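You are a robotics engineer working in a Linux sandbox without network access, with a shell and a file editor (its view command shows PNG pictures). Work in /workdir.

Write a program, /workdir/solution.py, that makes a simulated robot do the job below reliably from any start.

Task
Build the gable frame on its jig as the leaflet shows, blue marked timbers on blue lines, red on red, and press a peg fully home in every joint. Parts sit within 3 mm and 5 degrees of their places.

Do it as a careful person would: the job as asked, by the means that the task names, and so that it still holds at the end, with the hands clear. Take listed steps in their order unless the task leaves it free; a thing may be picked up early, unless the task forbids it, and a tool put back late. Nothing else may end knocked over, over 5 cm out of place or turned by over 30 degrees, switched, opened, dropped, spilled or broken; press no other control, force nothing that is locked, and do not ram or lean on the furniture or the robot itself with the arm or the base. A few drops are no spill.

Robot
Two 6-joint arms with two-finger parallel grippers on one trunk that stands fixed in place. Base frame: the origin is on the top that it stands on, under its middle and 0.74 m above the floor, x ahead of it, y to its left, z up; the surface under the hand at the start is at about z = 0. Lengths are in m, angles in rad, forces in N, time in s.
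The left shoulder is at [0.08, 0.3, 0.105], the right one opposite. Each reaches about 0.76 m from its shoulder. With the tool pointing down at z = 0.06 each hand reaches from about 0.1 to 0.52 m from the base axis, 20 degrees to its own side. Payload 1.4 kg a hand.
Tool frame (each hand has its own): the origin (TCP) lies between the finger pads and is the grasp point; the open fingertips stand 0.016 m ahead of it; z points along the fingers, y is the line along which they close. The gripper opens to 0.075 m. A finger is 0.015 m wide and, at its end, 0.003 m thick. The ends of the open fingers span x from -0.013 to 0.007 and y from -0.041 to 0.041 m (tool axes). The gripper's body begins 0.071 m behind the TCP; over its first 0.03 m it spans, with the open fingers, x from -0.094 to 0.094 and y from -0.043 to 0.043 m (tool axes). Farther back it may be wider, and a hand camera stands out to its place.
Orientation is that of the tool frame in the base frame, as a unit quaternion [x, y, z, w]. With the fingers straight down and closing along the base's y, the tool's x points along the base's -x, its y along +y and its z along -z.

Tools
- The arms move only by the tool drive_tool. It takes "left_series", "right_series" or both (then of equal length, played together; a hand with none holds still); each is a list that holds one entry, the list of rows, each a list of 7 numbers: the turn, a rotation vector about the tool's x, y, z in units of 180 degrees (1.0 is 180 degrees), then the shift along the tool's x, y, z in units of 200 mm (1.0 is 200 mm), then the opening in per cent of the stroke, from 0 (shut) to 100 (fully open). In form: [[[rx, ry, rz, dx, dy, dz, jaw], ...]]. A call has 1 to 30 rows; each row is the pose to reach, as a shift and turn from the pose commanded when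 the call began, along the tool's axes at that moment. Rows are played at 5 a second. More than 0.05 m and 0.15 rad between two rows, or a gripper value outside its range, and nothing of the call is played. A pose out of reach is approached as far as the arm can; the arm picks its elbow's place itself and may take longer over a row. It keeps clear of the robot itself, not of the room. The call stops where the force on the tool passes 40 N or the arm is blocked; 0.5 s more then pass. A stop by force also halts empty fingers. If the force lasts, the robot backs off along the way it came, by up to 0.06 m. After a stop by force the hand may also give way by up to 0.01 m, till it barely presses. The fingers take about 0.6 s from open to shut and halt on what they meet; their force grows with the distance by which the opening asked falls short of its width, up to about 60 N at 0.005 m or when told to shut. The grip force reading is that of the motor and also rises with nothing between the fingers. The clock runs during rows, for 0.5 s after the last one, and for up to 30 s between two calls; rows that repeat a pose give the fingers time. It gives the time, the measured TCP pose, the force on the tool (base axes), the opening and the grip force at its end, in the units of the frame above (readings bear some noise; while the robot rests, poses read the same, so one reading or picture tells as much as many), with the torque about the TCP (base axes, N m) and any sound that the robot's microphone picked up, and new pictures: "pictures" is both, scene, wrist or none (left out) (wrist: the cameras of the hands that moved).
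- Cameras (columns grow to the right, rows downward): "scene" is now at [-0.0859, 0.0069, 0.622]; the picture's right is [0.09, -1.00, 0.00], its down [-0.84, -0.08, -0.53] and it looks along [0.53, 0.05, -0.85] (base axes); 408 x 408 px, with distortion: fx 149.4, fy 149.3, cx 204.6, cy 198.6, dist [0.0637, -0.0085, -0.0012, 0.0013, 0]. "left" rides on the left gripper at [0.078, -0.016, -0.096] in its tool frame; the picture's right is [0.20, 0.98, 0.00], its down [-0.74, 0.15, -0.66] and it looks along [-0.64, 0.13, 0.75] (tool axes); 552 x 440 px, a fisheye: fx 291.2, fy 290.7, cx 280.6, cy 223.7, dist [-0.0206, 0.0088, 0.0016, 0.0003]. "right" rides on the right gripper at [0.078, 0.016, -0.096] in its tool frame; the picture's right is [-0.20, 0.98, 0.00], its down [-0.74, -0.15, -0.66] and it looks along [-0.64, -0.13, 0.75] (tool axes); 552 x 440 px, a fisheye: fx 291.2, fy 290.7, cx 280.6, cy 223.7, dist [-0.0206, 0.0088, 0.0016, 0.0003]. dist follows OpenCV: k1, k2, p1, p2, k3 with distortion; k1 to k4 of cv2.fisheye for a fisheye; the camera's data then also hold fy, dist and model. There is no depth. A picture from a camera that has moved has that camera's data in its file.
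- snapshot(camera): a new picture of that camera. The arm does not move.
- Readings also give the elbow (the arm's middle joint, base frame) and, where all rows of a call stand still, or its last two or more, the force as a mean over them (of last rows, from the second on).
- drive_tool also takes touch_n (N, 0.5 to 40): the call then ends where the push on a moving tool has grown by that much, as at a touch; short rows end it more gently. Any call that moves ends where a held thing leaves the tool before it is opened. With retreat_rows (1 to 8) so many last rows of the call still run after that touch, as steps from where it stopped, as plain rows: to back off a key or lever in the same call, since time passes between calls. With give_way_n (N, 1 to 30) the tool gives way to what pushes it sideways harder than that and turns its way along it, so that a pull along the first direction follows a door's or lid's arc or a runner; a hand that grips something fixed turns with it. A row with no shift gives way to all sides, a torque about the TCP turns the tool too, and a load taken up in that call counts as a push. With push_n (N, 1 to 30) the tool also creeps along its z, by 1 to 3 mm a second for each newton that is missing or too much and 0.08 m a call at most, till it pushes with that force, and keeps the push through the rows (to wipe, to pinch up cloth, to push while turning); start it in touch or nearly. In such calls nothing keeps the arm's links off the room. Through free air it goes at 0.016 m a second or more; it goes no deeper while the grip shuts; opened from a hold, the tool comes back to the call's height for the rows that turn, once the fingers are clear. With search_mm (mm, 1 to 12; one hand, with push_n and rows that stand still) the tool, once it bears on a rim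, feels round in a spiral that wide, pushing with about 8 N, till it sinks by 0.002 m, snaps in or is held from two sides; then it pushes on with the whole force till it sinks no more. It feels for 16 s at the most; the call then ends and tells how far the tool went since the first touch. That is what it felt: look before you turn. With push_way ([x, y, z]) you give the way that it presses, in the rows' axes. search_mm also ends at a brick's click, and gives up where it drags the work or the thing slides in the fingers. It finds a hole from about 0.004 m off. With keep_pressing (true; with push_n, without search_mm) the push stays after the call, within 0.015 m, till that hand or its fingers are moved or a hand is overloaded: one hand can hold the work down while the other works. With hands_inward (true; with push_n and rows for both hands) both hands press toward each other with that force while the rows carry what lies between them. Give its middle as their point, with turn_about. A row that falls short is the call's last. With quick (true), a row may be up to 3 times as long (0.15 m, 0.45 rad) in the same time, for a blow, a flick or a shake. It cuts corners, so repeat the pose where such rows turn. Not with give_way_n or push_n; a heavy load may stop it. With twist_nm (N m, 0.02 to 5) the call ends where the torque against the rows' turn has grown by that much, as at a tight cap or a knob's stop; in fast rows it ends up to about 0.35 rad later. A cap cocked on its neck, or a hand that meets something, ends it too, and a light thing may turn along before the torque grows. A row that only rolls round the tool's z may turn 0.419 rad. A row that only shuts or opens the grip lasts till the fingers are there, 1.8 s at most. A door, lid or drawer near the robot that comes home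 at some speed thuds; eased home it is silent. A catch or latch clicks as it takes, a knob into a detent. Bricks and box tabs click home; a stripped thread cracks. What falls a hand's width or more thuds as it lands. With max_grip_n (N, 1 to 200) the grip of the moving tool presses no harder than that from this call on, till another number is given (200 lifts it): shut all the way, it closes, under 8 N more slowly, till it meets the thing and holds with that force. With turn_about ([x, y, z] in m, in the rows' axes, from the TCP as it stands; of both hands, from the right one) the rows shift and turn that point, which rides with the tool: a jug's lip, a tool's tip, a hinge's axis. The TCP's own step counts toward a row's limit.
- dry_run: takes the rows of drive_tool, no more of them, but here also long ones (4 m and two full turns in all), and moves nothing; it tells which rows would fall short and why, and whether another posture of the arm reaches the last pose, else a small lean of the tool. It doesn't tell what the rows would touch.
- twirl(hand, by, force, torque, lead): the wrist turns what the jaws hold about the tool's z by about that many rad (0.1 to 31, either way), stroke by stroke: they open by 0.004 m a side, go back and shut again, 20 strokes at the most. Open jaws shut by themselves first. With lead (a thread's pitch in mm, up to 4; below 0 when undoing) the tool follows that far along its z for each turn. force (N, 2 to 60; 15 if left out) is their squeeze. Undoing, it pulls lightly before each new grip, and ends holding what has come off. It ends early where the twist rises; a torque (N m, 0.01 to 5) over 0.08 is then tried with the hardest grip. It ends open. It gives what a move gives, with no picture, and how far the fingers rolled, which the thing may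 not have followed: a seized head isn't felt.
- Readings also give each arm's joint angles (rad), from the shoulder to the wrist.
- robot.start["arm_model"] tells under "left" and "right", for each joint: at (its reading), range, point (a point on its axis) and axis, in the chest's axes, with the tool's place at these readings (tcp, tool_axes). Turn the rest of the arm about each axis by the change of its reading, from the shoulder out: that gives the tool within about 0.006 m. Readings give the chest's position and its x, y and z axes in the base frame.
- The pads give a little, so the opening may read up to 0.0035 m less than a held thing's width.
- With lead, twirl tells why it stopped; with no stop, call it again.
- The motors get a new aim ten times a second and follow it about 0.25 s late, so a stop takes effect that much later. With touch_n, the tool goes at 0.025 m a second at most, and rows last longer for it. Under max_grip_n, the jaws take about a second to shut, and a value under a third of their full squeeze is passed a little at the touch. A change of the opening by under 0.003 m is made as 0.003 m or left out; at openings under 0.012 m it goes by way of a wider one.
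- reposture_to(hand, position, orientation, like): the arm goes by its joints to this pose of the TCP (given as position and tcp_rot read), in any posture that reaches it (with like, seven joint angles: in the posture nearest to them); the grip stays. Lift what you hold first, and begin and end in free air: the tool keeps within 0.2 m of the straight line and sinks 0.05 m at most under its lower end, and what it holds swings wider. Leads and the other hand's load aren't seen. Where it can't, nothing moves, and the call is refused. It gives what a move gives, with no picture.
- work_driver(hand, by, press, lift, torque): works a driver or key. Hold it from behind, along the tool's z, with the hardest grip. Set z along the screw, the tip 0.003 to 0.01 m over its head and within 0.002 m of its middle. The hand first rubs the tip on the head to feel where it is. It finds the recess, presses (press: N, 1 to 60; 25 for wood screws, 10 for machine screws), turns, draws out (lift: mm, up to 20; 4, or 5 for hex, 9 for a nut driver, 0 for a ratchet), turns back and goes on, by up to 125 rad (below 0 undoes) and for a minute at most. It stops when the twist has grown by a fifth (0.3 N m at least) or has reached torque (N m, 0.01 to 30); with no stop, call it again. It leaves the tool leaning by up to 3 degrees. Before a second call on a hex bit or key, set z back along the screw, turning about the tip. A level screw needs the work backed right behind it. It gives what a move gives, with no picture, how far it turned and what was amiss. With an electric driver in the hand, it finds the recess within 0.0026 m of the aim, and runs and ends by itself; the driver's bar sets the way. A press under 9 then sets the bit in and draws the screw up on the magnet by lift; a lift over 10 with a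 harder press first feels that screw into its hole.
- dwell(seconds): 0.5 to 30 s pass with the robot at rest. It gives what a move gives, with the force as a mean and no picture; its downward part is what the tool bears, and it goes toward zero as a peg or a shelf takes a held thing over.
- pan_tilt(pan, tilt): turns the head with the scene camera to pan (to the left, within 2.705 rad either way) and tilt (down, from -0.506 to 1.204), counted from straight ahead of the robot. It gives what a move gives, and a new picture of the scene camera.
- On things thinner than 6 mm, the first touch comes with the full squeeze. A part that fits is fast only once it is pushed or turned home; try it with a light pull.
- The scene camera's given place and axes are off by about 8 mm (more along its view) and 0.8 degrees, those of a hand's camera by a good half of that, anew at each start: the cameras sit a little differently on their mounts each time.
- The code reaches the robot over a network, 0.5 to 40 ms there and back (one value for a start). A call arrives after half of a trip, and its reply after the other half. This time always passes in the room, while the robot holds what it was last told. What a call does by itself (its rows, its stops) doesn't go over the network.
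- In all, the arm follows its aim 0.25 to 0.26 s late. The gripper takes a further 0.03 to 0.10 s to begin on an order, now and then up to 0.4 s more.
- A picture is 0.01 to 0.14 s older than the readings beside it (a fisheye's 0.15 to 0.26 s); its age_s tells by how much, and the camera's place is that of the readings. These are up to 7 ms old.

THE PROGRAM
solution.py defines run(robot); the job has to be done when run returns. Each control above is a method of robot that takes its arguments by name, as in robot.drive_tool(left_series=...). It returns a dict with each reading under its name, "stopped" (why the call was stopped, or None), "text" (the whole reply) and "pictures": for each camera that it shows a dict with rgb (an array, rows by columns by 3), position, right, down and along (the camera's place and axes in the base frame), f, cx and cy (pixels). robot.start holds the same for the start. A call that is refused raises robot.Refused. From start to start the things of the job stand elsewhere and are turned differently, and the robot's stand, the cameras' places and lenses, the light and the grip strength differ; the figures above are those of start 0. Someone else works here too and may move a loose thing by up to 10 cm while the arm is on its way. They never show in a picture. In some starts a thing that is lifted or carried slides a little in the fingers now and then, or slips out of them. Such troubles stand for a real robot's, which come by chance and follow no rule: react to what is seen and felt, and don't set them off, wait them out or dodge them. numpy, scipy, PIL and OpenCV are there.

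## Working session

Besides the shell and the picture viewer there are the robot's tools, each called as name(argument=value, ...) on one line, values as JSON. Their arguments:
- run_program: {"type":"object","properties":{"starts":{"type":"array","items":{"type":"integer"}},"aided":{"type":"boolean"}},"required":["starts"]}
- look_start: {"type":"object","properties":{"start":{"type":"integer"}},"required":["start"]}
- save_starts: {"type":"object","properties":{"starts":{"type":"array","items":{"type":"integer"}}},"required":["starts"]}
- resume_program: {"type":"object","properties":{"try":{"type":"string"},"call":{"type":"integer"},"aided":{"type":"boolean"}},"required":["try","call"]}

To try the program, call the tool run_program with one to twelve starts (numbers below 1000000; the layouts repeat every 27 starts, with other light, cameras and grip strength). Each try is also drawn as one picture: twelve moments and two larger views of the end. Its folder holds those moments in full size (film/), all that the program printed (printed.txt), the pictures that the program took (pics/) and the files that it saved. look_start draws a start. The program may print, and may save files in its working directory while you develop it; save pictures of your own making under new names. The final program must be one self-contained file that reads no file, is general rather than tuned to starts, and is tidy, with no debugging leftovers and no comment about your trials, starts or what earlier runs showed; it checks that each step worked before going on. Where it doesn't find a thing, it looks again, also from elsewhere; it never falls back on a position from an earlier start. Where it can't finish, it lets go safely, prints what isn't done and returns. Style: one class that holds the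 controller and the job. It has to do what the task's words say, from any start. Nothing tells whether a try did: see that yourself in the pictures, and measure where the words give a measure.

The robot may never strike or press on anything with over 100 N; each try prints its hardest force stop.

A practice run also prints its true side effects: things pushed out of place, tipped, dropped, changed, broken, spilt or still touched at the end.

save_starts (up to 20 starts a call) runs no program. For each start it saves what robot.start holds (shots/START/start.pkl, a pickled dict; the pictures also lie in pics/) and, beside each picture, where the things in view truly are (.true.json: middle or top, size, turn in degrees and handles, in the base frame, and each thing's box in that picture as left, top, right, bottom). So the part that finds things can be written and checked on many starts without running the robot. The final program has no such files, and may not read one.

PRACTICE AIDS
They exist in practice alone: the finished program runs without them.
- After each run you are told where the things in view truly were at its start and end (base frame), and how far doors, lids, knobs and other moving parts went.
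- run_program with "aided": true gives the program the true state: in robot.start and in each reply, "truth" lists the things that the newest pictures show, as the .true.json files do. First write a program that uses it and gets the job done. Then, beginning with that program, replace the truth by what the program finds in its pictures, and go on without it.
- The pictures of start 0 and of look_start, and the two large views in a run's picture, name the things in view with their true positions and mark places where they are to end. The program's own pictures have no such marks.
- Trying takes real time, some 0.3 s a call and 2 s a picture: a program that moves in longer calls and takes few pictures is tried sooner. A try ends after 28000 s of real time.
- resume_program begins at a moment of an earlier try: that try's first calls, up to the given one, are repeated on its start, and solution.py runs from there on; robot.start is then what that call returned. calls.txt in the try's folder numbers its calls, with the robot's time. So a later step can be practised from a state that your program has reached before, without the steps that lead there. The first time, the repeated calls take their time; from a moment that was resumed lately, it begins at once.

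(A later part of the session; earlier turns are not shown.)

```bash
cd /workdir; cat src/f_survey.py src/g_grasp.py
```

```text
    # ---- finding things

    def table_spots(self, arm):
        """A grid over the arm's side of the table."""
        spots = grid(np.arange(0.0, 0.72, 0.02), np.arange(-0.52, 0.68, 0.02), [0.01]).T
        own = (spots[:, 1] - self.jig[1, 3]) * SIDE[arm.hand] > 0
        return spots[own & (self.room(spots[:, None]) > -0.01) & (norm(spots - arm_base(arm.hand)) < 0.68)]

    def survey(self, arm, spots, most=12, passes=1):
        """Yields views that show each spot so many times, from as few places as will do, and new ones each time."""
        self.park(self.other(arm))
        arm.opening = STROKE
        azimuth, radius, roll = grid(np.arange(-2.0, 2.01, 0.25), np.arange(0.18, 0.6, 0.06), (0, -0.8, 0.8, -1.6, 1.6))
        places = arm_base(arm.hand) + np.c_[radius * np.cos(azimuth), radius * np.sin(azimuth), 0 * radius + 0.025]
        places[:, :2] += self.rng.uniform(-0.03, 0.03, 2)
        tools = upright(arm.hand, places[:, None], np.arange(0, 0.8, 0.15), roll[:, None])
        able = self.reachable(arm, tools, self.hull(arm), 0.08)
        able &= ((places[:, 1] * SIDE[arm.hand] > -0.1) & (np.abs(places[:, 1]) < 0.62) & (places[:, 0] > 0.03))[:, None]
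        tools = tools[np.arange(len(tools)), able.argmax(1)][able.any(1)]
        blind = SimpleNamespace(picture=arm.lens, pose=self.mount(arm))
        blind.free = cv2.erode(self.free_pixels(blind, np.eye(4), STROKE), np.ones((15, 15), np.uint8))
        eyes = place(tools @ blind.pose)[:, None]
        covers = visible(blind, apply(inv(tools), spots)) & (steepness(eyes, spots) > 0.72)
        wanted = np.full(len(spots), passes)
        for _ in range(most):
            gain = covers @ np.maximum(wanted, 0)
            if gain.max() <= 0.004 * len(spots):
                return
            best = (gain / (1 + 0.08 * norm(self.joints(arm, tools) - arm.want))).argmax()
            yield self.travel(arm, tools[best], look=True)
            wanted = wanted - covers[best]
            covers &= norm(eyes - eyes[best]) > 0.1 * (passes > 1)

    def ground(self, points):
        """Height of the jig or the table under these points."""
        return BOARD_TOP * (outside(BOARD, (points[..., :2] - self.jig[:2, 3]) @ self.jig[:2, :2]) < 0)

    def locate_leaflet(self, views):
        """Finds where the leaflet stands behind the jig, which lets the hands come closer to it."""
        x, y, turn = grid(np.arange(0.195, 0.25, 0.003), np.arange(-0.06, 0.06, 0.003), np.linspace(-0.03, 0.03, 5))
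        feet, edges = shift(x, y, -BOARD_TOP) @ spin(Z, turn), trace(LEAFLET, 0, WOOD)[::4]
        scores = sum(outline_score(view, edges[edges[:, 0] < 0.2], self.sheet(feet)) for view in views)
        print('leaflet', scores.max(), place(feet[scores.argmax()]))
        if scores.max() > 10:
            self.leaflet, self.leaflet_margin = feet[scores.argmax()], 8 * MM

    def detect(self, thing, views):
        """Updates the pose of a timber or the block from these views; tells whether they show it."""
        for view in views:
            view.keys = view.keys or find_keys(view)
        poses = [] if thing.pose is None else [thing.pose[None]]
        for ground in (0, BOARD_TOP):
            guesses = guess_poses(views, thing, ground)
            poses.append(guesses[self.ground(place(guesses)) == ground])
        poses, fits = np.concatenate(poses), []
        taken = self.relief([other for other in (*self.timbers.values(), self.block) if other is not thing])
        core = apply(poses, around(thing.outline * (0.9, 0.5), -thing.height, 24))
        poses = poses[(height(taken, core) < core[..., 2] + 5 * MM).all(1)]
        scores = np.array([outline_score(view, thing.edges[::3], poses) for view in views])
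        for i in np.argsort(-np.sort(scores, 0)[-2:].sum(0))[:10]:
            for j in np.argsort(-scores[:, i])[:2]:
                if scores[j, i] > 0:
                    fit = fit_thing(views[j], thing, poses[i], spread([0.004, 0.004, 0.03], [4 * MM, 4 * MM, MM]), radii=(5, 3, 2.5))
                    if fit.share > 0.78 and fit.count > 0.25 * len(thing.edges) and well_marked(views[j], thing, fit.pose):
                        fits.append(fit)
        if fits:
            thing.pose = max(fits, key=lambda fit: fit.evidence).pose
        return bool(fits)

    @staticmethod
    def best_views(views, spot, most):
        """The views that show a spot most steeply."""
        patch = spot + 3 * rim(0, 4)[:, :3]
        merits = [visible(view, patch).mean() * steepness(place(view.pose), spot) for view in views]
        return [views[i] for i in np.argsort(merits)[::-1][:most] if merits[i] > 0.5]

    def masked(self, views, prisms):
        """Copies of the views in which these prisms and the leaflet's pictures are hidden."""
        pictures = np.tile(apply(self.sheet(self.leaflet), around(np.maximum(LEAFLET, (0.03, -1)), 0)), (2, 1))
        return [SimpleNamespace(**{**vars(view), "free": hide(view, view.free, [pictures, *prisms])}) for view in views]

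    def detect_pegs(self, views, near=None, radius=0.02):
        """The loose pegs that these views show, the clearest first; all of them, or those round a spot."""
        found, relief = [], self.relief([*self.timbers.values(), self.block])
        views = self.masked(views, [solids(peg, peg.pose)[0] for peg in self.placed_pegs()])
        for hole in () if self.block.pose is None else apply(self.block.pose, self.block.holes):
            poses = shift(*(hole + np.outer(np.arange(0, 10, 2), [0, 0, MM])).T) @ DOWN
            scores = [peg_score(view, poses, HEAD_OUTLINE) for view in self.best_views(views, hole, 3)]
            if scores and np.mean(scores, 0).max() > 0.5:
                found.append((1.0, poses[np.mean(scores, 0).argmax()]))
        spots = np.vstack([peg_spots(view) for view in views])
        spots = spots[(self.room(spots[:, None]) > -0.02) & on_table(spots)]
        spots = spots if near is None else np.vstack([near, spots[norm(spots - near) < radius]])
        for spot in spots[~np.triu(norm(spots[:, None] - spots) < 8 * MM, 1).any(0)]:
            chosen = self.best_views(views, spot, 4)
            if chosen:
                found.append(search_peg(chosen, spot, relief, self.rng))
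        pegs = []
        for score, pose in sorted(found, key=lambda item: -item[0]):
            if score > FAINTLY and not any(overlap(pose, peg.pose) for peg in pegs + self.placed_pegs()):
                pegs.append(new_peg(pose, score))
        return pegs

    def placed_pegs(self):
        """The pegs that stand in joints, home or not."""
        return [peg for peg in self.pegs if peg.joint]

    def seated_pegs(self):
        return [peg for peg in self.pegs if peg.seated]

    def take_stock(self, passes=1):
        """Looks over both sides of the table, so many times, for the timbers, the block and the pegs."""
        sides = [list(self.survey(arm, self.table_spots(arm), 12 * passes, passes)) for arm in (self.right, self.left)]
        self.locate_leaflet(sides[0] + sides[1])
        for thing in sorted((*self.timbers.values(), self.block), key=lambda thing: -np.ptp(thing.outline[:, 0])):
            if not thing.seated:
                self.detect(thing, sides[0] + sides[1])
        self.pegs = self.placed_pegs()
        self.add_pegs(self.detect_pegs(sides[0]) + self.detect_pegs(sides[1]))

    def add_pegs(self, pegs):
        """Notes those of these pegs that are new; the faint ones only as long as any are missing."""
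        for new in sorted(pegs, key=lambda peg: -peg.score):
            wanted = new.score > CLEARLY or len(self.pegs) < len(JOINTS)
            if wanted and not any(overlap(new.pose, peg.pose) for peg in self.pegs):
                self.pegs.append(new)

    def find(self, timber):
        """Looks for a timber where it was last seen, and then everywhere; tells whether it is the right way up."""
        last = place(self.jig) if timber.last_seen is None else timber.last_seen
        arms = sorted(self.arms, key=lambda arm: norm(arm_base(arm.hand) - last))
        for arm, spots, most in [(*self.patch(last, 0.16), 4)] + [(arm, self.table_spots(arm), 12) for arm in arms]:
            views = []
            for view in self.survey(arm, spots, most):
                views.append(view)
                if self.detect(timber, views):
                    return True
            score, *spot = max((bar_spot(view, timber.length) for view in self.unexplained(views)), default=[0])
            print('  bar', self.robot.n, score, spot)
            if score > 0.3:
                upright_timber = self.size_up(timber, spot)
                if timber.pose is not None:
                    return upright_timber
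        raise Trouble(f"the {timber.name} is not to be seen")

    def unexplained(self, views):
        """Copies of the views in which all known wood is hidden, and the strip of table behind the jig."""
        strip_of_table = apply(self.jig, around(BOARD * (0.07, 1) + (0.2, 0), -BOARD_TOP))
        known = [solids(thing, thing.pose)[0] for thing in (*self.timbers.values(), self.block) if thing.pose is not None]
        return self.masked(views, [np.tile(strip_of_table, (2, 1)), *known])

    def size_up(self, timber, spot):
        """Looks from several sides at a timber that leans or has rolled over; tells whether its top face is up."""
        points = apply(shift(*spot[:2], 0.03) @ spin(Z, spot[2]), around(1.2 * timber.outline, 0))
        arm = min(self.arms, key=lambda arm: norm(arm_base(arm.hand)[:2] - spot[:2]))
        views = list(self.survey(arm, points, 3, passes=3))
        if not views or self.detect(timber, views):
            return True
        score, middle = search_bar(self.unexplained(views), timber.length, spot, self.rng)
        print('  sized', self.robot.n, score, place(middle), middle[:3, 0])
        if score < 0.15:
            return False
        timber.pose = middle @ shift(z=HEIGHT / 2)
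        turn, roll, along = grid((0, np.pi), np.linspace(-0.6, 0.6, 5), (0, -8 * MM, 8 * MM))
        poses, fits = middle @ shift(along) @ spin(Z, turn) @ spin(X, roll) @ shift(z=HEIGHT / 2), []
        for view, pose in itertools.product(views, poses):
            fit = fit_thing(view, timber, pose, spread([0.1, 0.03, 0.03], [5 * MM, 3 * MM, 4 * MM], pose))
            if fit.share > 0.75 and fit.count > 0.25 * len(timber.edges) and well_marked(view, timber, fit.pose):
                fits.append(fit)
        if fits:
            timber.pose = max(fits, key=lambda fit: fit.evidence).pose
        print('  fits', sorted((fit.count, round(fit.share, 2)) for fit in fits)[-4:], place(timber.pose @ shift(z=-0.01)), timber.pose[2, :2])
        return bool(fits)

    def lose(self, thing, near):
        """Notes that a thing is no longer where it was thought to be."""
        thing.pose, thing.last_seen = None, near
        if thing.name == "peg":
            self.pegs, self.stirred = [peg for peg in self.pegs if peg is not thing], near

    def patch(self, spot, radius):
        """The arm that is nearest to a spot, and a grid over the table round it."""
        steps = np.arange(-radius, radius + MM, 0.02)
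        return min(self.arms, key=lambda arm: norm(arm_base(arm.hand) - spot)), spot * (1, 1, 0) + grid(steps, steps, [0.01]).T

    def look_round(self):
        """Looks from two sides for pegs round the spot where one was lost or disturbed."""
        if self.stirred is not None:
            spot, self.stirred = self.stirred * (1, 1, 0) + (0, 0, 0.01), None
            views = list(self.survey(*self.patch(spot, 0.04), 2, passes=2))
            self.add_pegs(self.detect_pegs(views, spot, 0.13) if views else [])

    @staticmethod
    def shows(view, thing, pose):
        """Whether a good part of a flat thing at this pose would be in plain view."""
        points = apply(pose, thing.edges[:, :3])
        return (visible(view, points) & (steepness(place(view.pose), points) > 0.6)).mean() > 0.4

    def review(self, view):
        """Brings the loose things near the fingers up to date, since someone may have moved them."""
        spot = place(self.view_tool(view)) * (1, 1, 0)
        loose = [thing for thing in (*self.timbers.values(), self.block) if not thing.seated]
        for thing in loose:
            if thing.pose is not None and self.shows(view, thing, thing.pose):
                fit = fit_thing(view, thing, thing.pose, spread([0.004, 0.004, 0.03], [3 * MM, 3 * MM, MM]))
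                if fit.share < 0.5:
                    self.lose(thing, place(thing.pose))
        for thing in loose:
            if thing.pose is None and thing.last_seen is not None and norm(thing.last_seen - spot) < 0.25:
                self.detect(thing, [view])

    # ---- seeing the frame

    def frame_edges(self, view):
        """The edges that each seated timber shows beside the others."""
        seated = [timber for timber in self.timbers.values() if timber.seated]
        parts = {}
        for timber in seated:
            edges = exposed(view, timber, timber.pose)
            tops = apply(timber.pose, timber.holes[timber.holes[:, 2] == 0])
            beside = [outside(other.outline, apply(inv(other.pose), edges[:, :3])) > 2 * MM
                      for other in seated if other is not timber]
            parts[timber.name] = edges[np.all(beside, 0) | (norm(edges[:, None, :3] - tops) < 5 * MM).any(1)]
        return parts

    def localise(self, view):
        """Corrects a view's pose by the jig's lines and the seated timbers, then their poses by the view."""
        covers = [solid for peg in self.pegs for solid in solids(peg, peg.pose)[:2 - peg.seated]]
        if view.arm.held is not None:
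            covers += solids(view.arm.held, self.view_tool(view) @ view.arm.grip)
        free, lines, parts = hide(view, view.free, covers, 5), moved(self.jig, self.lines), self.frame_edges(view)
        bare = hide(view, free, [solids(t, t.pose)[0] for t in self.timbers.values() if t.pose is not None], 2)
        edges = np.vstack([lines[sample(bare, project(view, lines[:, :3])) > 0], *parts.values()])
        fit = fit_edges(view, edges, free, place(view.pose), 2 * view.cov + spread([0.002] * 3, [0.5 * MM] * 3))
        if fit.count < 25 or fit.share < 0.5:
            raise Trouble("the jig is not where it was")
        view.pose = inv(fit.motion) @ view.pose
        for name, edges in parts.items():
            timber = self.timbers[name]
            edges = edges[steepness(place(view.pose), edges[:, :3]) > 0.6]
            fit = fit_edges(view, edges, free, place(timber.pose), spread([1e-4, 1e-4, 0.006], [0.7 * MM, 0.7 * MM, 1e-5]), (6, 3, 2.5))
            if fit.count > 15:
                timber.pose = fit.motion @ timber.pose
        return view

    # ---- choosing grips

    def widened(self, but):
        """The relief of all other things, widened by one millimetre after another."""
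        reliefs = [self.relief(self.things(but))]
        for step in range(7):
            reliefs.append(cv2.dilate(reliefs[-1], cv2.getStructuringElement(1 - step % 2, (3, 3))))
        return reliefs

    def costs(self, arm, tools, openings, reliefs):
        """How awkward each tool pose is, for the joints and for the room round the fingers; endless if it cannot be."""
        if len(tools) > 1 and tools.size > 50000:
            return np.concatenate([self.costs(arm, half, openings, reliefs) for half in np.array_split(tools, 2)])
        q, hull = self.joints(arm, tools), np.vstack([finger_points(openings), place(arm.mount) + (0.02, 0, 0.01)])
        free = np.minimum(slack(q), slack(self.joints(arm, shift(z=APPROACH) @ tools)))
        able = (free > 0.03) & (place(tools @ inv(FLANGE))[..., 2] > WRIST_FLOOR)
        points, costs = apply(tools[able], hull), np.full(free.shape, np.inf)
        column, row = np.moveaxis(cell(points), -1, 0)
        margin = sum((relief[row, column] * MM < points[..., 2] + MM).all(-1) for relief in reliefs) - 1.0
        margin = np.minimum(margin, (self.room(points) + 8 * MM) / MM)
        costs[able] = np.where(margin >= 0, 16 / np.maximum(margin, 0.8)**2 + 0.15 / free[able], np.inf)
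        able &= (costs < np.inf) & (body_gap(tools[..., None, :3, 3]) < 0.17)
        costs[able] += (np.maximum(0.035 - body_gap(apply(forward(arm.hand, q[able]), hull)), 0) / (5 * MM))**2
        for failed in self.failed_grips:
            costs += 6 * (norm(tools[..., :3, 3] - place(failed)) < 0.02) * (norm(tools[..., :3, :3] - failed[:3, :3]).max(-1) < 0.35)
        return costs

    def or_push(self, plan, reliefs, grip_cost):
        """The plan for a grip or, if that is awkward, for a push to a pose whose grip_cost is lower."""
        if plan.cost < AWKWARD:
            return plan
        thing, plans, core = plan.thing, [plan], keel(plan.thing)
        body, middle, ground = np.vstack(solids(thing, thing.pose)), core.mean(0), height(reliefs[0], core).min()
        turn, tilt, lean, aside, gap, high = self.rng.triangular(-1, 0, 1, (6, 1200)) * np.c_[[1.6, 1, 1, 0.012, 0.03, 1]]
        tools = spin(Z, turn + np.pi * (np.arange(1200) + 0.5)) @ DOWN @ spin(X, lean) @ spin(Y, tilt) @ shift(MM, 0, -FINGERTIP)
        clear = ground + np.maximum(2 * np.abs(high) * (middle[2] - ground - 4 * MM), 0) + MM
        tools = shift(-0.012 - np.abs(gap), aside, clear - apply(tools, finger_points([0]))[..., 2].min(1)) @ tools
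        styles = 6 * np.sin(turn)**2 + 4 * tilt**2 + 8 * lean**2 + (aside / (6 * MM))**2 + 60 * np.abs(gap)
        if thing.name == "peg":
            courses = grid(heading(self.jig) + np.arange(16) * np.pi / 8, [0.042]).T
        else:
            courses = grid(heading(thing.pose) + np.arange(4) * np.pi / 2, (0.04, 0.07, 0.11)).T
        with_thing = self.widened(None)
        for (angle, length), arm in itertools.product(courses, self.arms):
            way = length * spin(Z, angle)[:3, 0]
            swept = core + np.multiply.outer(np.linspace(0.2, 1, 9), way)[:, None]
            radii = norm([middle, middle + way] - arm_base(arm.hand))
            if (height(reliefs[0], swept) > swept[..., 2] + MM).any() or self.room(body + way) < -5 * MM or radii[0] > 0.68:
                continue
            starts = shift(*middle[:2]) @ spin(Z, angle) @ shift(((body - middle) @ unit(way)).min()) @ tools
            runs = np.outer(length + 0.006 + np.abs(gap), unit(way))
            costs = styles + np.maximum(self.costs(arm, starts, [0], with_thing),
                                        self.costs(arm, shift(*runs.T) @ starts, [0], reliefs))
            cost = 6 + costs.min() + min(grip_cost(shift(*way) @ thing.pose), AWKWARD) + 30 * length
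            cost += 60 * np.diff(np.abs(radii - 0.35))[0]
            plans.append(Plan(cost, thing, arm, inv(thing.pose) @ starts[costs.argmin()], way=runs[costs.argmin()]))
        return min(plans, key=lambda plan: plan.cost)

    def feasible(self, plan):
        if np.isinf(plan.cost):
            self.lose(plan.thing, place(plan.thing.pose))
            raise Trouble(f"no grip suits the {plan.thing.name}")
        return plan

    def free_spots(self, thing, reliefs, lying=np.eye(4)):
        """Poses within reach of both arms at which the thing would lie on level ground, clear of all else."""
        x, y, turn = grid(np.arange(-0.24, 0.16, 0.03), np.arange(-0.43, 0.35, 0.035), np.arange(0, 2 * np.pi, np.pi / 8))
        poses, body = self.jig @ shift(x, y) @ spin(Z, turn), np.vstack(solids(thing, lying))
        poses = level(poses, self.ground(place(poses)) - body[:, 2].min())
        points = apply(poses, body)
        clear = height(reliefs[-1], points).max(-1) < points[..., 2].min(-1) + MM
        borne = height(reliefs[0], points).min(-1) > points[..., 2].min(-1) - MM
        if thing.name == "peg":
            clear &= np.min([self.seat_gap(timber, points) for timber in self.timbers.values()], 0) > 0.02
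        return poses[clear & borne & (self.room(points) > 0.015)] @ lying

    def seat_gap(self, timber, points):
        """How far each set of points stays from a timber's seat."""
        return outside(timber.outline, apply(inv(self.jig @ timber.seat), points)).min(-1)

    # ---- gripping and letting go

    def reach_for(self, arm, tool, up=(0, 0, 1)):
        """Takes the open hand to a view from over a grip, which counts as failed until something is taken up with it."""
        self.park(self.other(arm))
        self.failed_grips.append(tool)
        arm.opening = 0.06
        return self.travel(arm, shift(*np.multiply(up, APPROACH)) @ tool, look=True)

    def push(self, plan):
        """Pushes a thing along with the shut fingers."""
        arm, tool = plan.arm, plan.thing.pose @ plan.tool
        self.reach_for(arm, tool)
        self.lose(plan.thing, place(plan.thing.pose) + 0.7 * plan.way)
        self.descend(arm, self.set_opening(arm, 0, look=True), tool, 0.006)
        self.move(arm, shift(*plan.way) @ self.tool(arm, arm.want), pace=0.006)
        self.move(arm, shift(*(0, 0, APPROACH) - 0.015 * unit(plan.way)) @ self.tool(arm, arm.want), pace=0.01)

    def shut(self, arm, width):
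        """Closes the fingers; tells whether they hold something of this width."""
        with contextlib.suppress(Trouble):
            self.set_opening(arm, 0)
        return max(width - 5 * MM, 4 * MM) < arm.width < max(width, 2 * HEAD_RADIUS) + 3 * MM

    def grasp(self, arm, thing, grip, width):
        """Closes the fingers on a thing that is to sit in them as the grip says."""
        if not self.shut(arm, width):
            self.let_go(arm, max(width, arm.width) + 12 * MM)
            raise Trouble(f"the fingers missed the {thing.name}")
        self.lose(thing, place(self.tool(arm)))
        arm.held, arm.grip, self.stirred = thing, grip, None
        self.failed_grips.pop()

    def lift(self, arm, **options):
        return self.move(arm, shift(z=APPROACH) @ self.tool(arm, arm.want), pace=0.01, **options)

    def let_go(self, arm, opening, **options):
        """Opens the fingers and lifts them straight off."""
        self.ease(arm)
        self.set_opening(arm, opening)
        arm.held = None
        return self.lift(arm, **options)

    @staticmethod
    def check_hold(arm):
        if arm.width < 3 * MM:
            raise Trouble(f"the {arm.held.name} slipped out")

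    def measure_grip(self, view, doubt):
        """Measures how the held timber sits in the fingers; doubt is how far it may have slid (m)."""
        arm, tool, fits = view.arm, self.view_tool(view), []
        self.check_hold(arm)
        cov = spread([0.006, 12 * doubt, 0.006], [doubt, 0.7 * MM, doubt], tool)
        starts = shift(*np.insert(grid((0, -7, 7, -14, 14), (0, 5, -5)) * MM, 1, 0, 0)) @ spin(Y, [[0], [-0.12], [0.12]])
        for start in starts.reshape(-1, 4, 4):
            fits.append(fit_thing(view, arm.held, tool @ start @ arm.grip, cov, place(tool)))
            if fits[0].share > 0.76:
                break
        fit = max(fits, key=lambda fit: fit.evidence)
        if fit.share < 0.5:
            raise Trouble(f"the {arm.held.name} is not to be seen in the fingers")
        arm.grip = inv(tool) @ fit.pose
        return view

    def lay_down(self, arm, pose):
        """Lays the held thing down at a pose."""
        thing = arm.held
        thing.joint = None
        self.park(self.other(arm))
        view = self.travel(arm, shift(z=APPROACH) @ pose @ inv(arm.grip), look=True)
        self.check_hold(arm)
        if thing.name != "peg":
            with contextlib.suppress(Trouble):
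                self.measure_grip(view, 2 * MM)
        self.steer(arm, view, shift(z=-MM) @ pose @ inv(arm.grip), pace=0.008)
        self.let_go(arm, arm.width + 12 * MM)
        thing.pose = pose
        if thing.name == "peg":
            self.pegs.append(thing)

    def set_aside(self, arm):
        """Lays the held thing down at the nearest free spot that its grip allows."""
        thing, reliefs = arm.held, self.widened(arm.held)
        leans = spin(Y, np.pi / 2 + np.array([0, 0.5, 1.0])) if thing.name == "peg" else [np.eye(4)]
        for drop, lying in itertools.product((0, 5 * MM, 12 * MM), leans):
            poses = self.free_spots(thing, reliefs, lying)
            costs = self.costs(arm, shift(z=drop) @ poses @ inv(arm.grip), [arm.width + 12 * MM], reliefs)
            if costs.min(initial=np.inf) < np.inf:
                return self.lay_down(arm, poses[(costs + 10 * norm(place(poses) - place(self.tool(arm)))).argmin()])
        self.move(arm, shift(z=TRAVEL_FLOOR - apply(self.tool(arm), self.hull(arm))[:, 2].min() - 0.018) @ self.tool(arm))
        self.lose(thing, place(self.tool(arm)))
        self.let_go(arm, arm.width + 12 * MM)

    def recover(self):
        """Brings both hands back to being empty and clear of the table."""
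        for arm in self.arms:
            self.set_opening(arm, arm.opening)
            if arm.held is not None and arm.width < 3 * MM:
                self.lose(arm.held, place(self.tool(arm)))
                arm.held = None
            if arm.held is not None and arm.held.name == "peg" and arm.held.joint:
                if (self.tool(arm) @ arm.grip)[2, 3] < self.home(arm.held.joint)[2, 3] + SHANK - 4 * MM:
                    self.leave_peg(arm)  # pulling at it would lift its timber
            lacking = TRAVEL_FLOOR - apply(self.tool(arm), self.hull(arm))[:, 2].min()
            if lacking > 0:
                self.rise(arm, lacking)
        for arm in self.arms:
            if arm.held is not None:
                self.set_aside(arm)

    def persist(self, step, *arguments, tries=20):
        """Does a step of the job, and again after clearing up what went wrong."""
        for attempt in range(tries):
            try:
                if attempt:
                    self.recover()
                return step(*arguments)
            except (Trouble, self.robot.Refused) as trouble:
                print('TROUBLE', trouble, self.robot.n); dump(self, f'trouble{self.robot.n}.pkl')
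                reason = trouble
        raise Trouble(reason)
```

```bash
cd /workdir; cat src/h_timbers.py src/j_job.py
```

```text
    # ---- timbers

    @staticmethod
    def timber_grips(timber, deepest=15):
        """Tool poses in a timber's frame, by direction and tilt and then by place along it, and what speaks against each."""
        reach = min(timber.length / 2 - 0.015, 0.066)
        turn, tilt, along = grid((0, np.pi), np.linspace(-0.6, 0.6, 9), np.linspace(-reach, reach, 19))
        deepest = 9 if "brace" in timber.name else deepest  # a brace leaves little room for the inner finger
        tools = (shift(along, 0, -np.minimum(15 - 7 * np.abs(np.sin(tilt)), deepest) * MM) @ spin(Z, turn) @ DOWN @ spin(Y, -tilt)
                 @ shift(MM, 0, -FINGERTIP))
        ahead = apply(inv(tools), timber.holes)[..., 0]
        notched = np.maximum(0.028 - np.abs(timber.holes[:, 0] - along[:, None]).min(1), 0)
        costs = (along / 0.045)**2 + (tilt / 0.5)**2 + 2 * (tilt > 0.5) + (notched / 0.01)**2 + 0.5 * (np.abs(ahead - 0.045).min(1) > 0.03)
        return tools.reshape(18, -1, 4, 4), costs.reshape(18, -1)

    def hole(self, name, mate):
        """The middle of the hole at which a timber meets another."""
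        timber = self.timbers[name]
        return apply(timber.pose, timber.holes)[timber.mates.index(mate)]

    def seat_pose(self, timber):
        """Where a timber belongs: in line with the tie beam, and with its holes over those of the seated timbers."""
        tie = self.timbers["tie beam"]
        pose = tie.pose @ inv(tie.seat) @ timber.seat if tie.seated else self.jig @ timber.seat
        mates = [name for name in timber.mates if self.timbers[name].seated]
        if mates:
            own = timber.holes[[timber.mates.index(name) for name in mates]]
            goals = np.array([self.hole(name, timber.name) for name in mates])
            if len(mates) > 1:
                span = (goals[1] - goals[0]) * np.sign(own[1, 0] - own[0, 0])
                pose = spin(Z, np.arctan2(span[1], span[0]))
            pose = shift(*(goals - apply(pose, own)).mean(0)) @ pose
        return level(pose, BOARD_TOP + HEIGHT)

    def plan_timber(self, timber):
        """The best way to get at a timber, with a stop to lay it down at if the grip does not suit its seat."""
        def pick_costs(arm, pose):
            return np.array([self.costs(arm, pose @ poses, openings, reliefs) + costs + 60 * lean**2
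                             for lean, poses in zip(leans, leaned)])

        def grip_cost(pose):
            return min((self.costs(arm, pose @ tools, openings, reliefs) + costs).min() for arm in self.arms)

        reliefs, (tools, costs) = self.widened(timber), self.timber_grips(timber)
        openings, leans = (2 * HALF, TIMBER_OPENING), np.array([0, -0.12, 0.12, -0.25, 0.25, -0.38, 0.38])
        leaned = (shift(z=np.abs(leans) * 0.012 - HEIGHT / 2) @ spin(X, leans) @ shift(z=HEIGHT / 2))[:, None, None] @ tools
        picks, seats, plans = {}, {}, []
        for arm in self.arms:
            picks[arm.hand] = pick_costs(arm, timber.pose)
            seats[arm.hand] = self.costs(arm, self.seat_pose(timber) @ tools, [2 * HALF], reliefs)
            total = picks[arm.hand] + seats[arm.hand]
            plans.append(Plan(total.min(), timber, arm, leaned.reshape(-1, 4, 4)[total.argmin()]))
        if min(plan.cost for plan in plans) > PLAIN:
            stops, rows = self.free_spots(timber, reliefs), np.arange(len(tools))
            onward = np.full(len(stops), np.inf)
            for arm in self.arms:
                best = (seats[arm.hand] + costs).argmin(1)
                total = self.costs(arm, stops[:, None] @ tools[rows, best], openings, reliefs)
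                onward = np.minimum(onward, (total + (seats[arm.hand] + costs)[rows, best]).min(1))
            order = np.argsort(onward)[:150]
            for arm in self.arms:
                lean, best = np.divmod(picks[arm.hand].swapaxes(0, 1).reshape(len(rows), -1).argmin(1), tools.shape[1])
                total = self.costs(arm, stops[order, None] @ tools[rows, best], openings, reliefs)
                total += onward[order, None] + picks[arm.hand][lean, rows, best] + 3
                stop, row = np.unravel_index(total.argmin(), total.shape)
                plans.append(Plan(total.min(), timber, arm, leaned[lean[row], row, best[row]], stop=stops[order[stop]]))
        plan = min(plans, key=lambda plan: plan.cost)
        if grip_cost(timber.pose) > PLAIN:
            plan = self.or_push(plan, reliefs, grip_cost)
        return self.feasible(plan)

    def pick_timber(self, arm, timber, tool):
        """Takes up a timber with the tool at this pose in the timber's frame."""
        planned, up = timber.pose, unit(np.cross(tool[:3, 1], np.cross([0, 0, 1], tool[:3, 1])))
        view = self.reach_for(arm, planned @ tool, planned[:3, :3] @ up)
        self.review(view)
        arm.opening = TIMBER_OPENING
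        for lift in (0.022, 0):
            if timber.pose is not None:
                fit = fit_thing(view, timber, timber.pose, spread([0.004, 0.004, 0.02], [2 * MM, 2 * MM, MM]))
                timber.pose = fit.pose
                if fit.share < 0.55:
                    self.lose(timber, place(planned))
            if timber.pose is None or norm(apply(timber.pose, timber.holes) - apply(planned, timber.holes)).max() > 6 * MM:
                raise Trouble(f"the {timber.name} has moved")
            if lift:
                view = self.steer(arm, view, timber.pose @ shift(*up * lift) @ tool, pace=0.008, look=True)
        self.descend(arm, view, timber.pose @ tool, 0.008)
        grip = inv(tool) @ motion([np.arctan(tool[2, 1] / tool[1, 1]), 0, 0, 0, 0, 0], [0, 0, -HEIGHT / 2])
        self.grasp(arm, timber, shift(y=-(grip @ [0, 0, -HEIGHT / 2, 1])[1]) @ grip, 2 * HALF)
        self.lift(arm)

    def turn_over(self, timber):
        """Takes up a timber whose top face is not up, and lays it down flat or, if it lay flat, tipped onto its next face."""
        reliefs, (tools, costs), plans = self.widened(timber), self.timber_grips(timber, 9), []
        pose = timber.pose @ spin(Z, np.pi * (timber.pose[:3, 0] @ timber.rolled_about < 0))
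        ground = height(reliefs[0], apply(pose, around(timber.outline * (0.9, 0.5), 0, 24)))
        flat = np.ptp(ground) < MM
        if flat:
            pose = level(pose, ground.max() + HEIGHT + MM)
        stops, rows = self.free_spots(timber, reliefs, spin(X, TIPPING * flat)), np.arange(len(tools))
        for arm in self.arms:
            picks = self.costs(arm, pose @ tools, (2 * HALF, TIMBER_OPENING + 6 * MM), reliefs) + costs + costs[:, ::-1]
            grips = tools[rows, picks.argmin(1)]
            total = self.costs(arm, shift(z=3 * MM) @ stops[:, None] @ grips, [SEAT_OPENING], reliefs) + picks.min(1)
            for stop, row in np.argwhere(total == total.min(initial=1000))[:1]:
                plans.append((total[stop, row], arm, grips[row], stops[stop]))
        if not plans:
            self.lose(timber, place(pose))
            raise Trouble(f"no grip suits the {timber.name}")
        _, arm, tool, stop = min(plans, key=lambda plan: plan[0])
        print('turn over', self.robot.n, _, arm.hand, flat, place(tool), place(stop))
        view = self.reach_for(arm, pose @ tool)
        arm.opening = TIMBER_OPENING + 6 * MM
        self.descend(arm, view, pose @ tool, 0.008)
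        self.grasp(arm, timber, inv(tool), 2 * HALF - MM)
        self.lift(arm)
        view = self.travel(arm, shift(z=APPROACH) @ stop @ tool, look=True)
        self.check_hold(arm)
        self.steer(arm, view, shift(z=-4 * MM) @ stop @ tool, pace=0.008)
        self.set_opening(arm, SEAT_OPENING)
        arm.held, timber.last_seen, timber.rolled_about = None, place(stop), stop[:3, 0]
        self.move(arm, self.tool(arm, arm.want) @ shift(z=-0.03), pace=0.005)

    def seat_error(self, view, doubt=MM):
        """Adds to the view how far the held timber's holes are from their seat, sideways and in height."""
        timber = view.arm.held
        self.localise(self.measure_grip(view, doubt))
        miss = apply(self.view_tool(view) @ view.arm.grip, timber.holes) - apply(self.seat_pose(timber), timber.holes)
        view.off, view.high = norm(miss[:, :2]).max(), miss[:, 2].max()
        print('    ', self.robot.n, ((miss @ self.seat_pose(timber)[:3, :3])[[0, -1]] * 1e3).round(1).tolist())
        return view

    def hover(self, view, lift, tolerance, tries=1, **options):
        """Steers the held timber to a height over its seat, and again while it is too far off."""
        arm = view.arm
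        for _ in range(tries):
            goal = shift(z=lift) @ self.seat_pose(arm.held) @ inv(arm.grip)
            view = self.seat_error(self.steer(arm, view, goal, pace=0.005, look=True, **options))
            if view.off < tolerance:
                break
        return view

    def seat_timber(self, arm):
        """Steers the held timber over its seat, works it into the notches and trues it up."""
        timber = arm.held
        view = self.travel(arm, shift(z=APPROACH) @ self.seat_pose(timber) @ inv(arm.grip), look=True)
        self.seat_error(view, 3 * MM)
        if np.isinf(self.costs(arm, self.seat_pose(timber) @ inv(arm.grip)[None], [2 * HALF], self.widened(timber))[0]):
            raise Trouble(f"the {timber.name} has slid in the fingers")
        joints = timber.holes[[self.timbers[name].seated for name in timber.mates]]
        joints = joints if len(joints) else timber.holes
        axes = self.seat_pose(timber)[:3, :3]
        rocking = axes @ np.diag([0.06, min(0.04, 4 * MM / (np.ptp(timber.holes[:, 0]) + MM)), 0]) @ axes.T
        for attempt in range(10):
            point = apply(arm.grip, joints).mean(0)
            if view.high > 0.013:
                view = self.hover(view, 0.025, 2 * MM, 3)
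            if view.high > 0.006:
                view = self.hover(self.hover(view, 0.014, 1.4 * MM, 3), 0, 0, push=(point, 1))
            if MM < view.high < 0.006:
                view = self.hover(view, 0, 0, push=(point, 3 + attempt))
            if 2 * MM < view.high < 0.013:
                print('    wiggle')
                view = self.seat_error(self.wiggle(arm, point, rocking, 2.5 + 0.5 * min(attempt, 4), 4, look=True))
            if view.high < 2 * MM:
                break
        else:
            raise Trouble(f"the {timber.name} does not go into its seat")
        if view.off > 0.7 * MM:
            self.ease(arm)
            view = self.hover(view, 1.5 * MM, 0.7 * MM, 6)
        if view.high > 3 * MM:
            view = self.hover(view, 0, 0)
        pose = self.view_tool(view) @ arm.grip
        view = self.let_go(arm, SEAT_OPENING, look=True)
        timber.pose, timber.seated = level(pose, BOARD_TOP + HEIGHT), True
        self.localise(view)
        print('  seated', {k: round(float(norm(v[:2])) * 1e3, 1) for k, v in self.offsets().items()})

    def offsets(self):
        """For each joint of two seated timbers, the step from the lower hole to the upper one."""
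        return {i: self.hole(upper, lower) - self.hole(lower, upper) for i, (lower, upper, _) in enumerate(JOINTS)
                if self.timbers[lower].seated and self.timbers[upper].seated}

    def fit_timber(self, timber):
        """Brings one timber from wherever it lies into its seat."""
        for _ in range(10):
            if timber.seated:
                return
            self.look_round()
            strays = [peg for peg in self.pegs if self.seat_gap(timber, spine(peg.pose)) < HEAD_RADIUS + MM]
            if strays:
                self.relocate(self.improve(self.plan_peg(strays[0], self.widened(strays[0]))))
                continue
            if timber.pose is None and not self.find(timber):
                self.turn_over(timber)
                continue
            plan = self.plan_timber(timber)
            print('timber', timber.name, round(plan.cost, 1), plan.arm.hand, plan.stop is not None, place(plan.tool) * 1e3, plan.tool[:3, 2], plan.way, self.robot.n)
            if plan.way is not None:
                self.push(plan)
                continue
            self.pick_timber(plan.arm, timber, plan.tool)
            if plan.stop is None:
                self.seat_timber(plan.arm)
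            else:
                self.lay_down(plan.arm, plan.stop)
        raise Trouble(f"the {timber.name} does not get to its seat")

    # ---- the whole job

    def build(self):
        """Does the job in the leaflet's order, ends with the hands clear, and tells what is not done."""
        try:
            for arm in self.arms:
                self.persist(self.calibrate, arm, tries=3)
            self.persist(self.take_stock, tries=3)
            dump(self, 'survey.pkl')
            for timber in self.timbers.values():
                self.persist(self.fit_timber, timber)
                dump(self, f't{sum(t.seated for t in self.timbers.values()) - 1}.pkl')
            while len(self.seated_pegs()) < len(JOINTS):
                self.persist(self.place_peg)
                dump(self, f'p{len(self.seated_pegs()) - 1}.pkl')
        except Trouble as trouble:
            print(f"Stopped: {trouble}.")
        finally:
            self.stand_clear()
            self.report()

    def stand_clear(self):
        """Lays down whatever the hands still hold and takes them away from the frame."""
        with contextlib.suppress(Trouble):
            self.persist(self.recover, tries=3)
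        for arm in self.arms:
            with contextlib.suppress(Trouble):
                self.persist(self.park, arm, tries=2)

    def report(self):
        pegged = [peg.joint for peg in self.seated_pegs() if peg.pose[2, 3] < self.home(peg.joint)[2, 3] + 3 * MM]
        undone = [f"the {name} is not in its seat" for name, timber in self.timbers.items() if not timber.seated]
        undone += [f"no peg is home in the joint of {lower} and {upper}" for lower, upper, at in JOINTS
                   if (lower, upper, at) not in pegged]
        print("Not done: " + "; ".join(undone) + "." if undone else "The frame is built and every peg is home.")


def run(robot):
    GableBuilder(robot).build()
```

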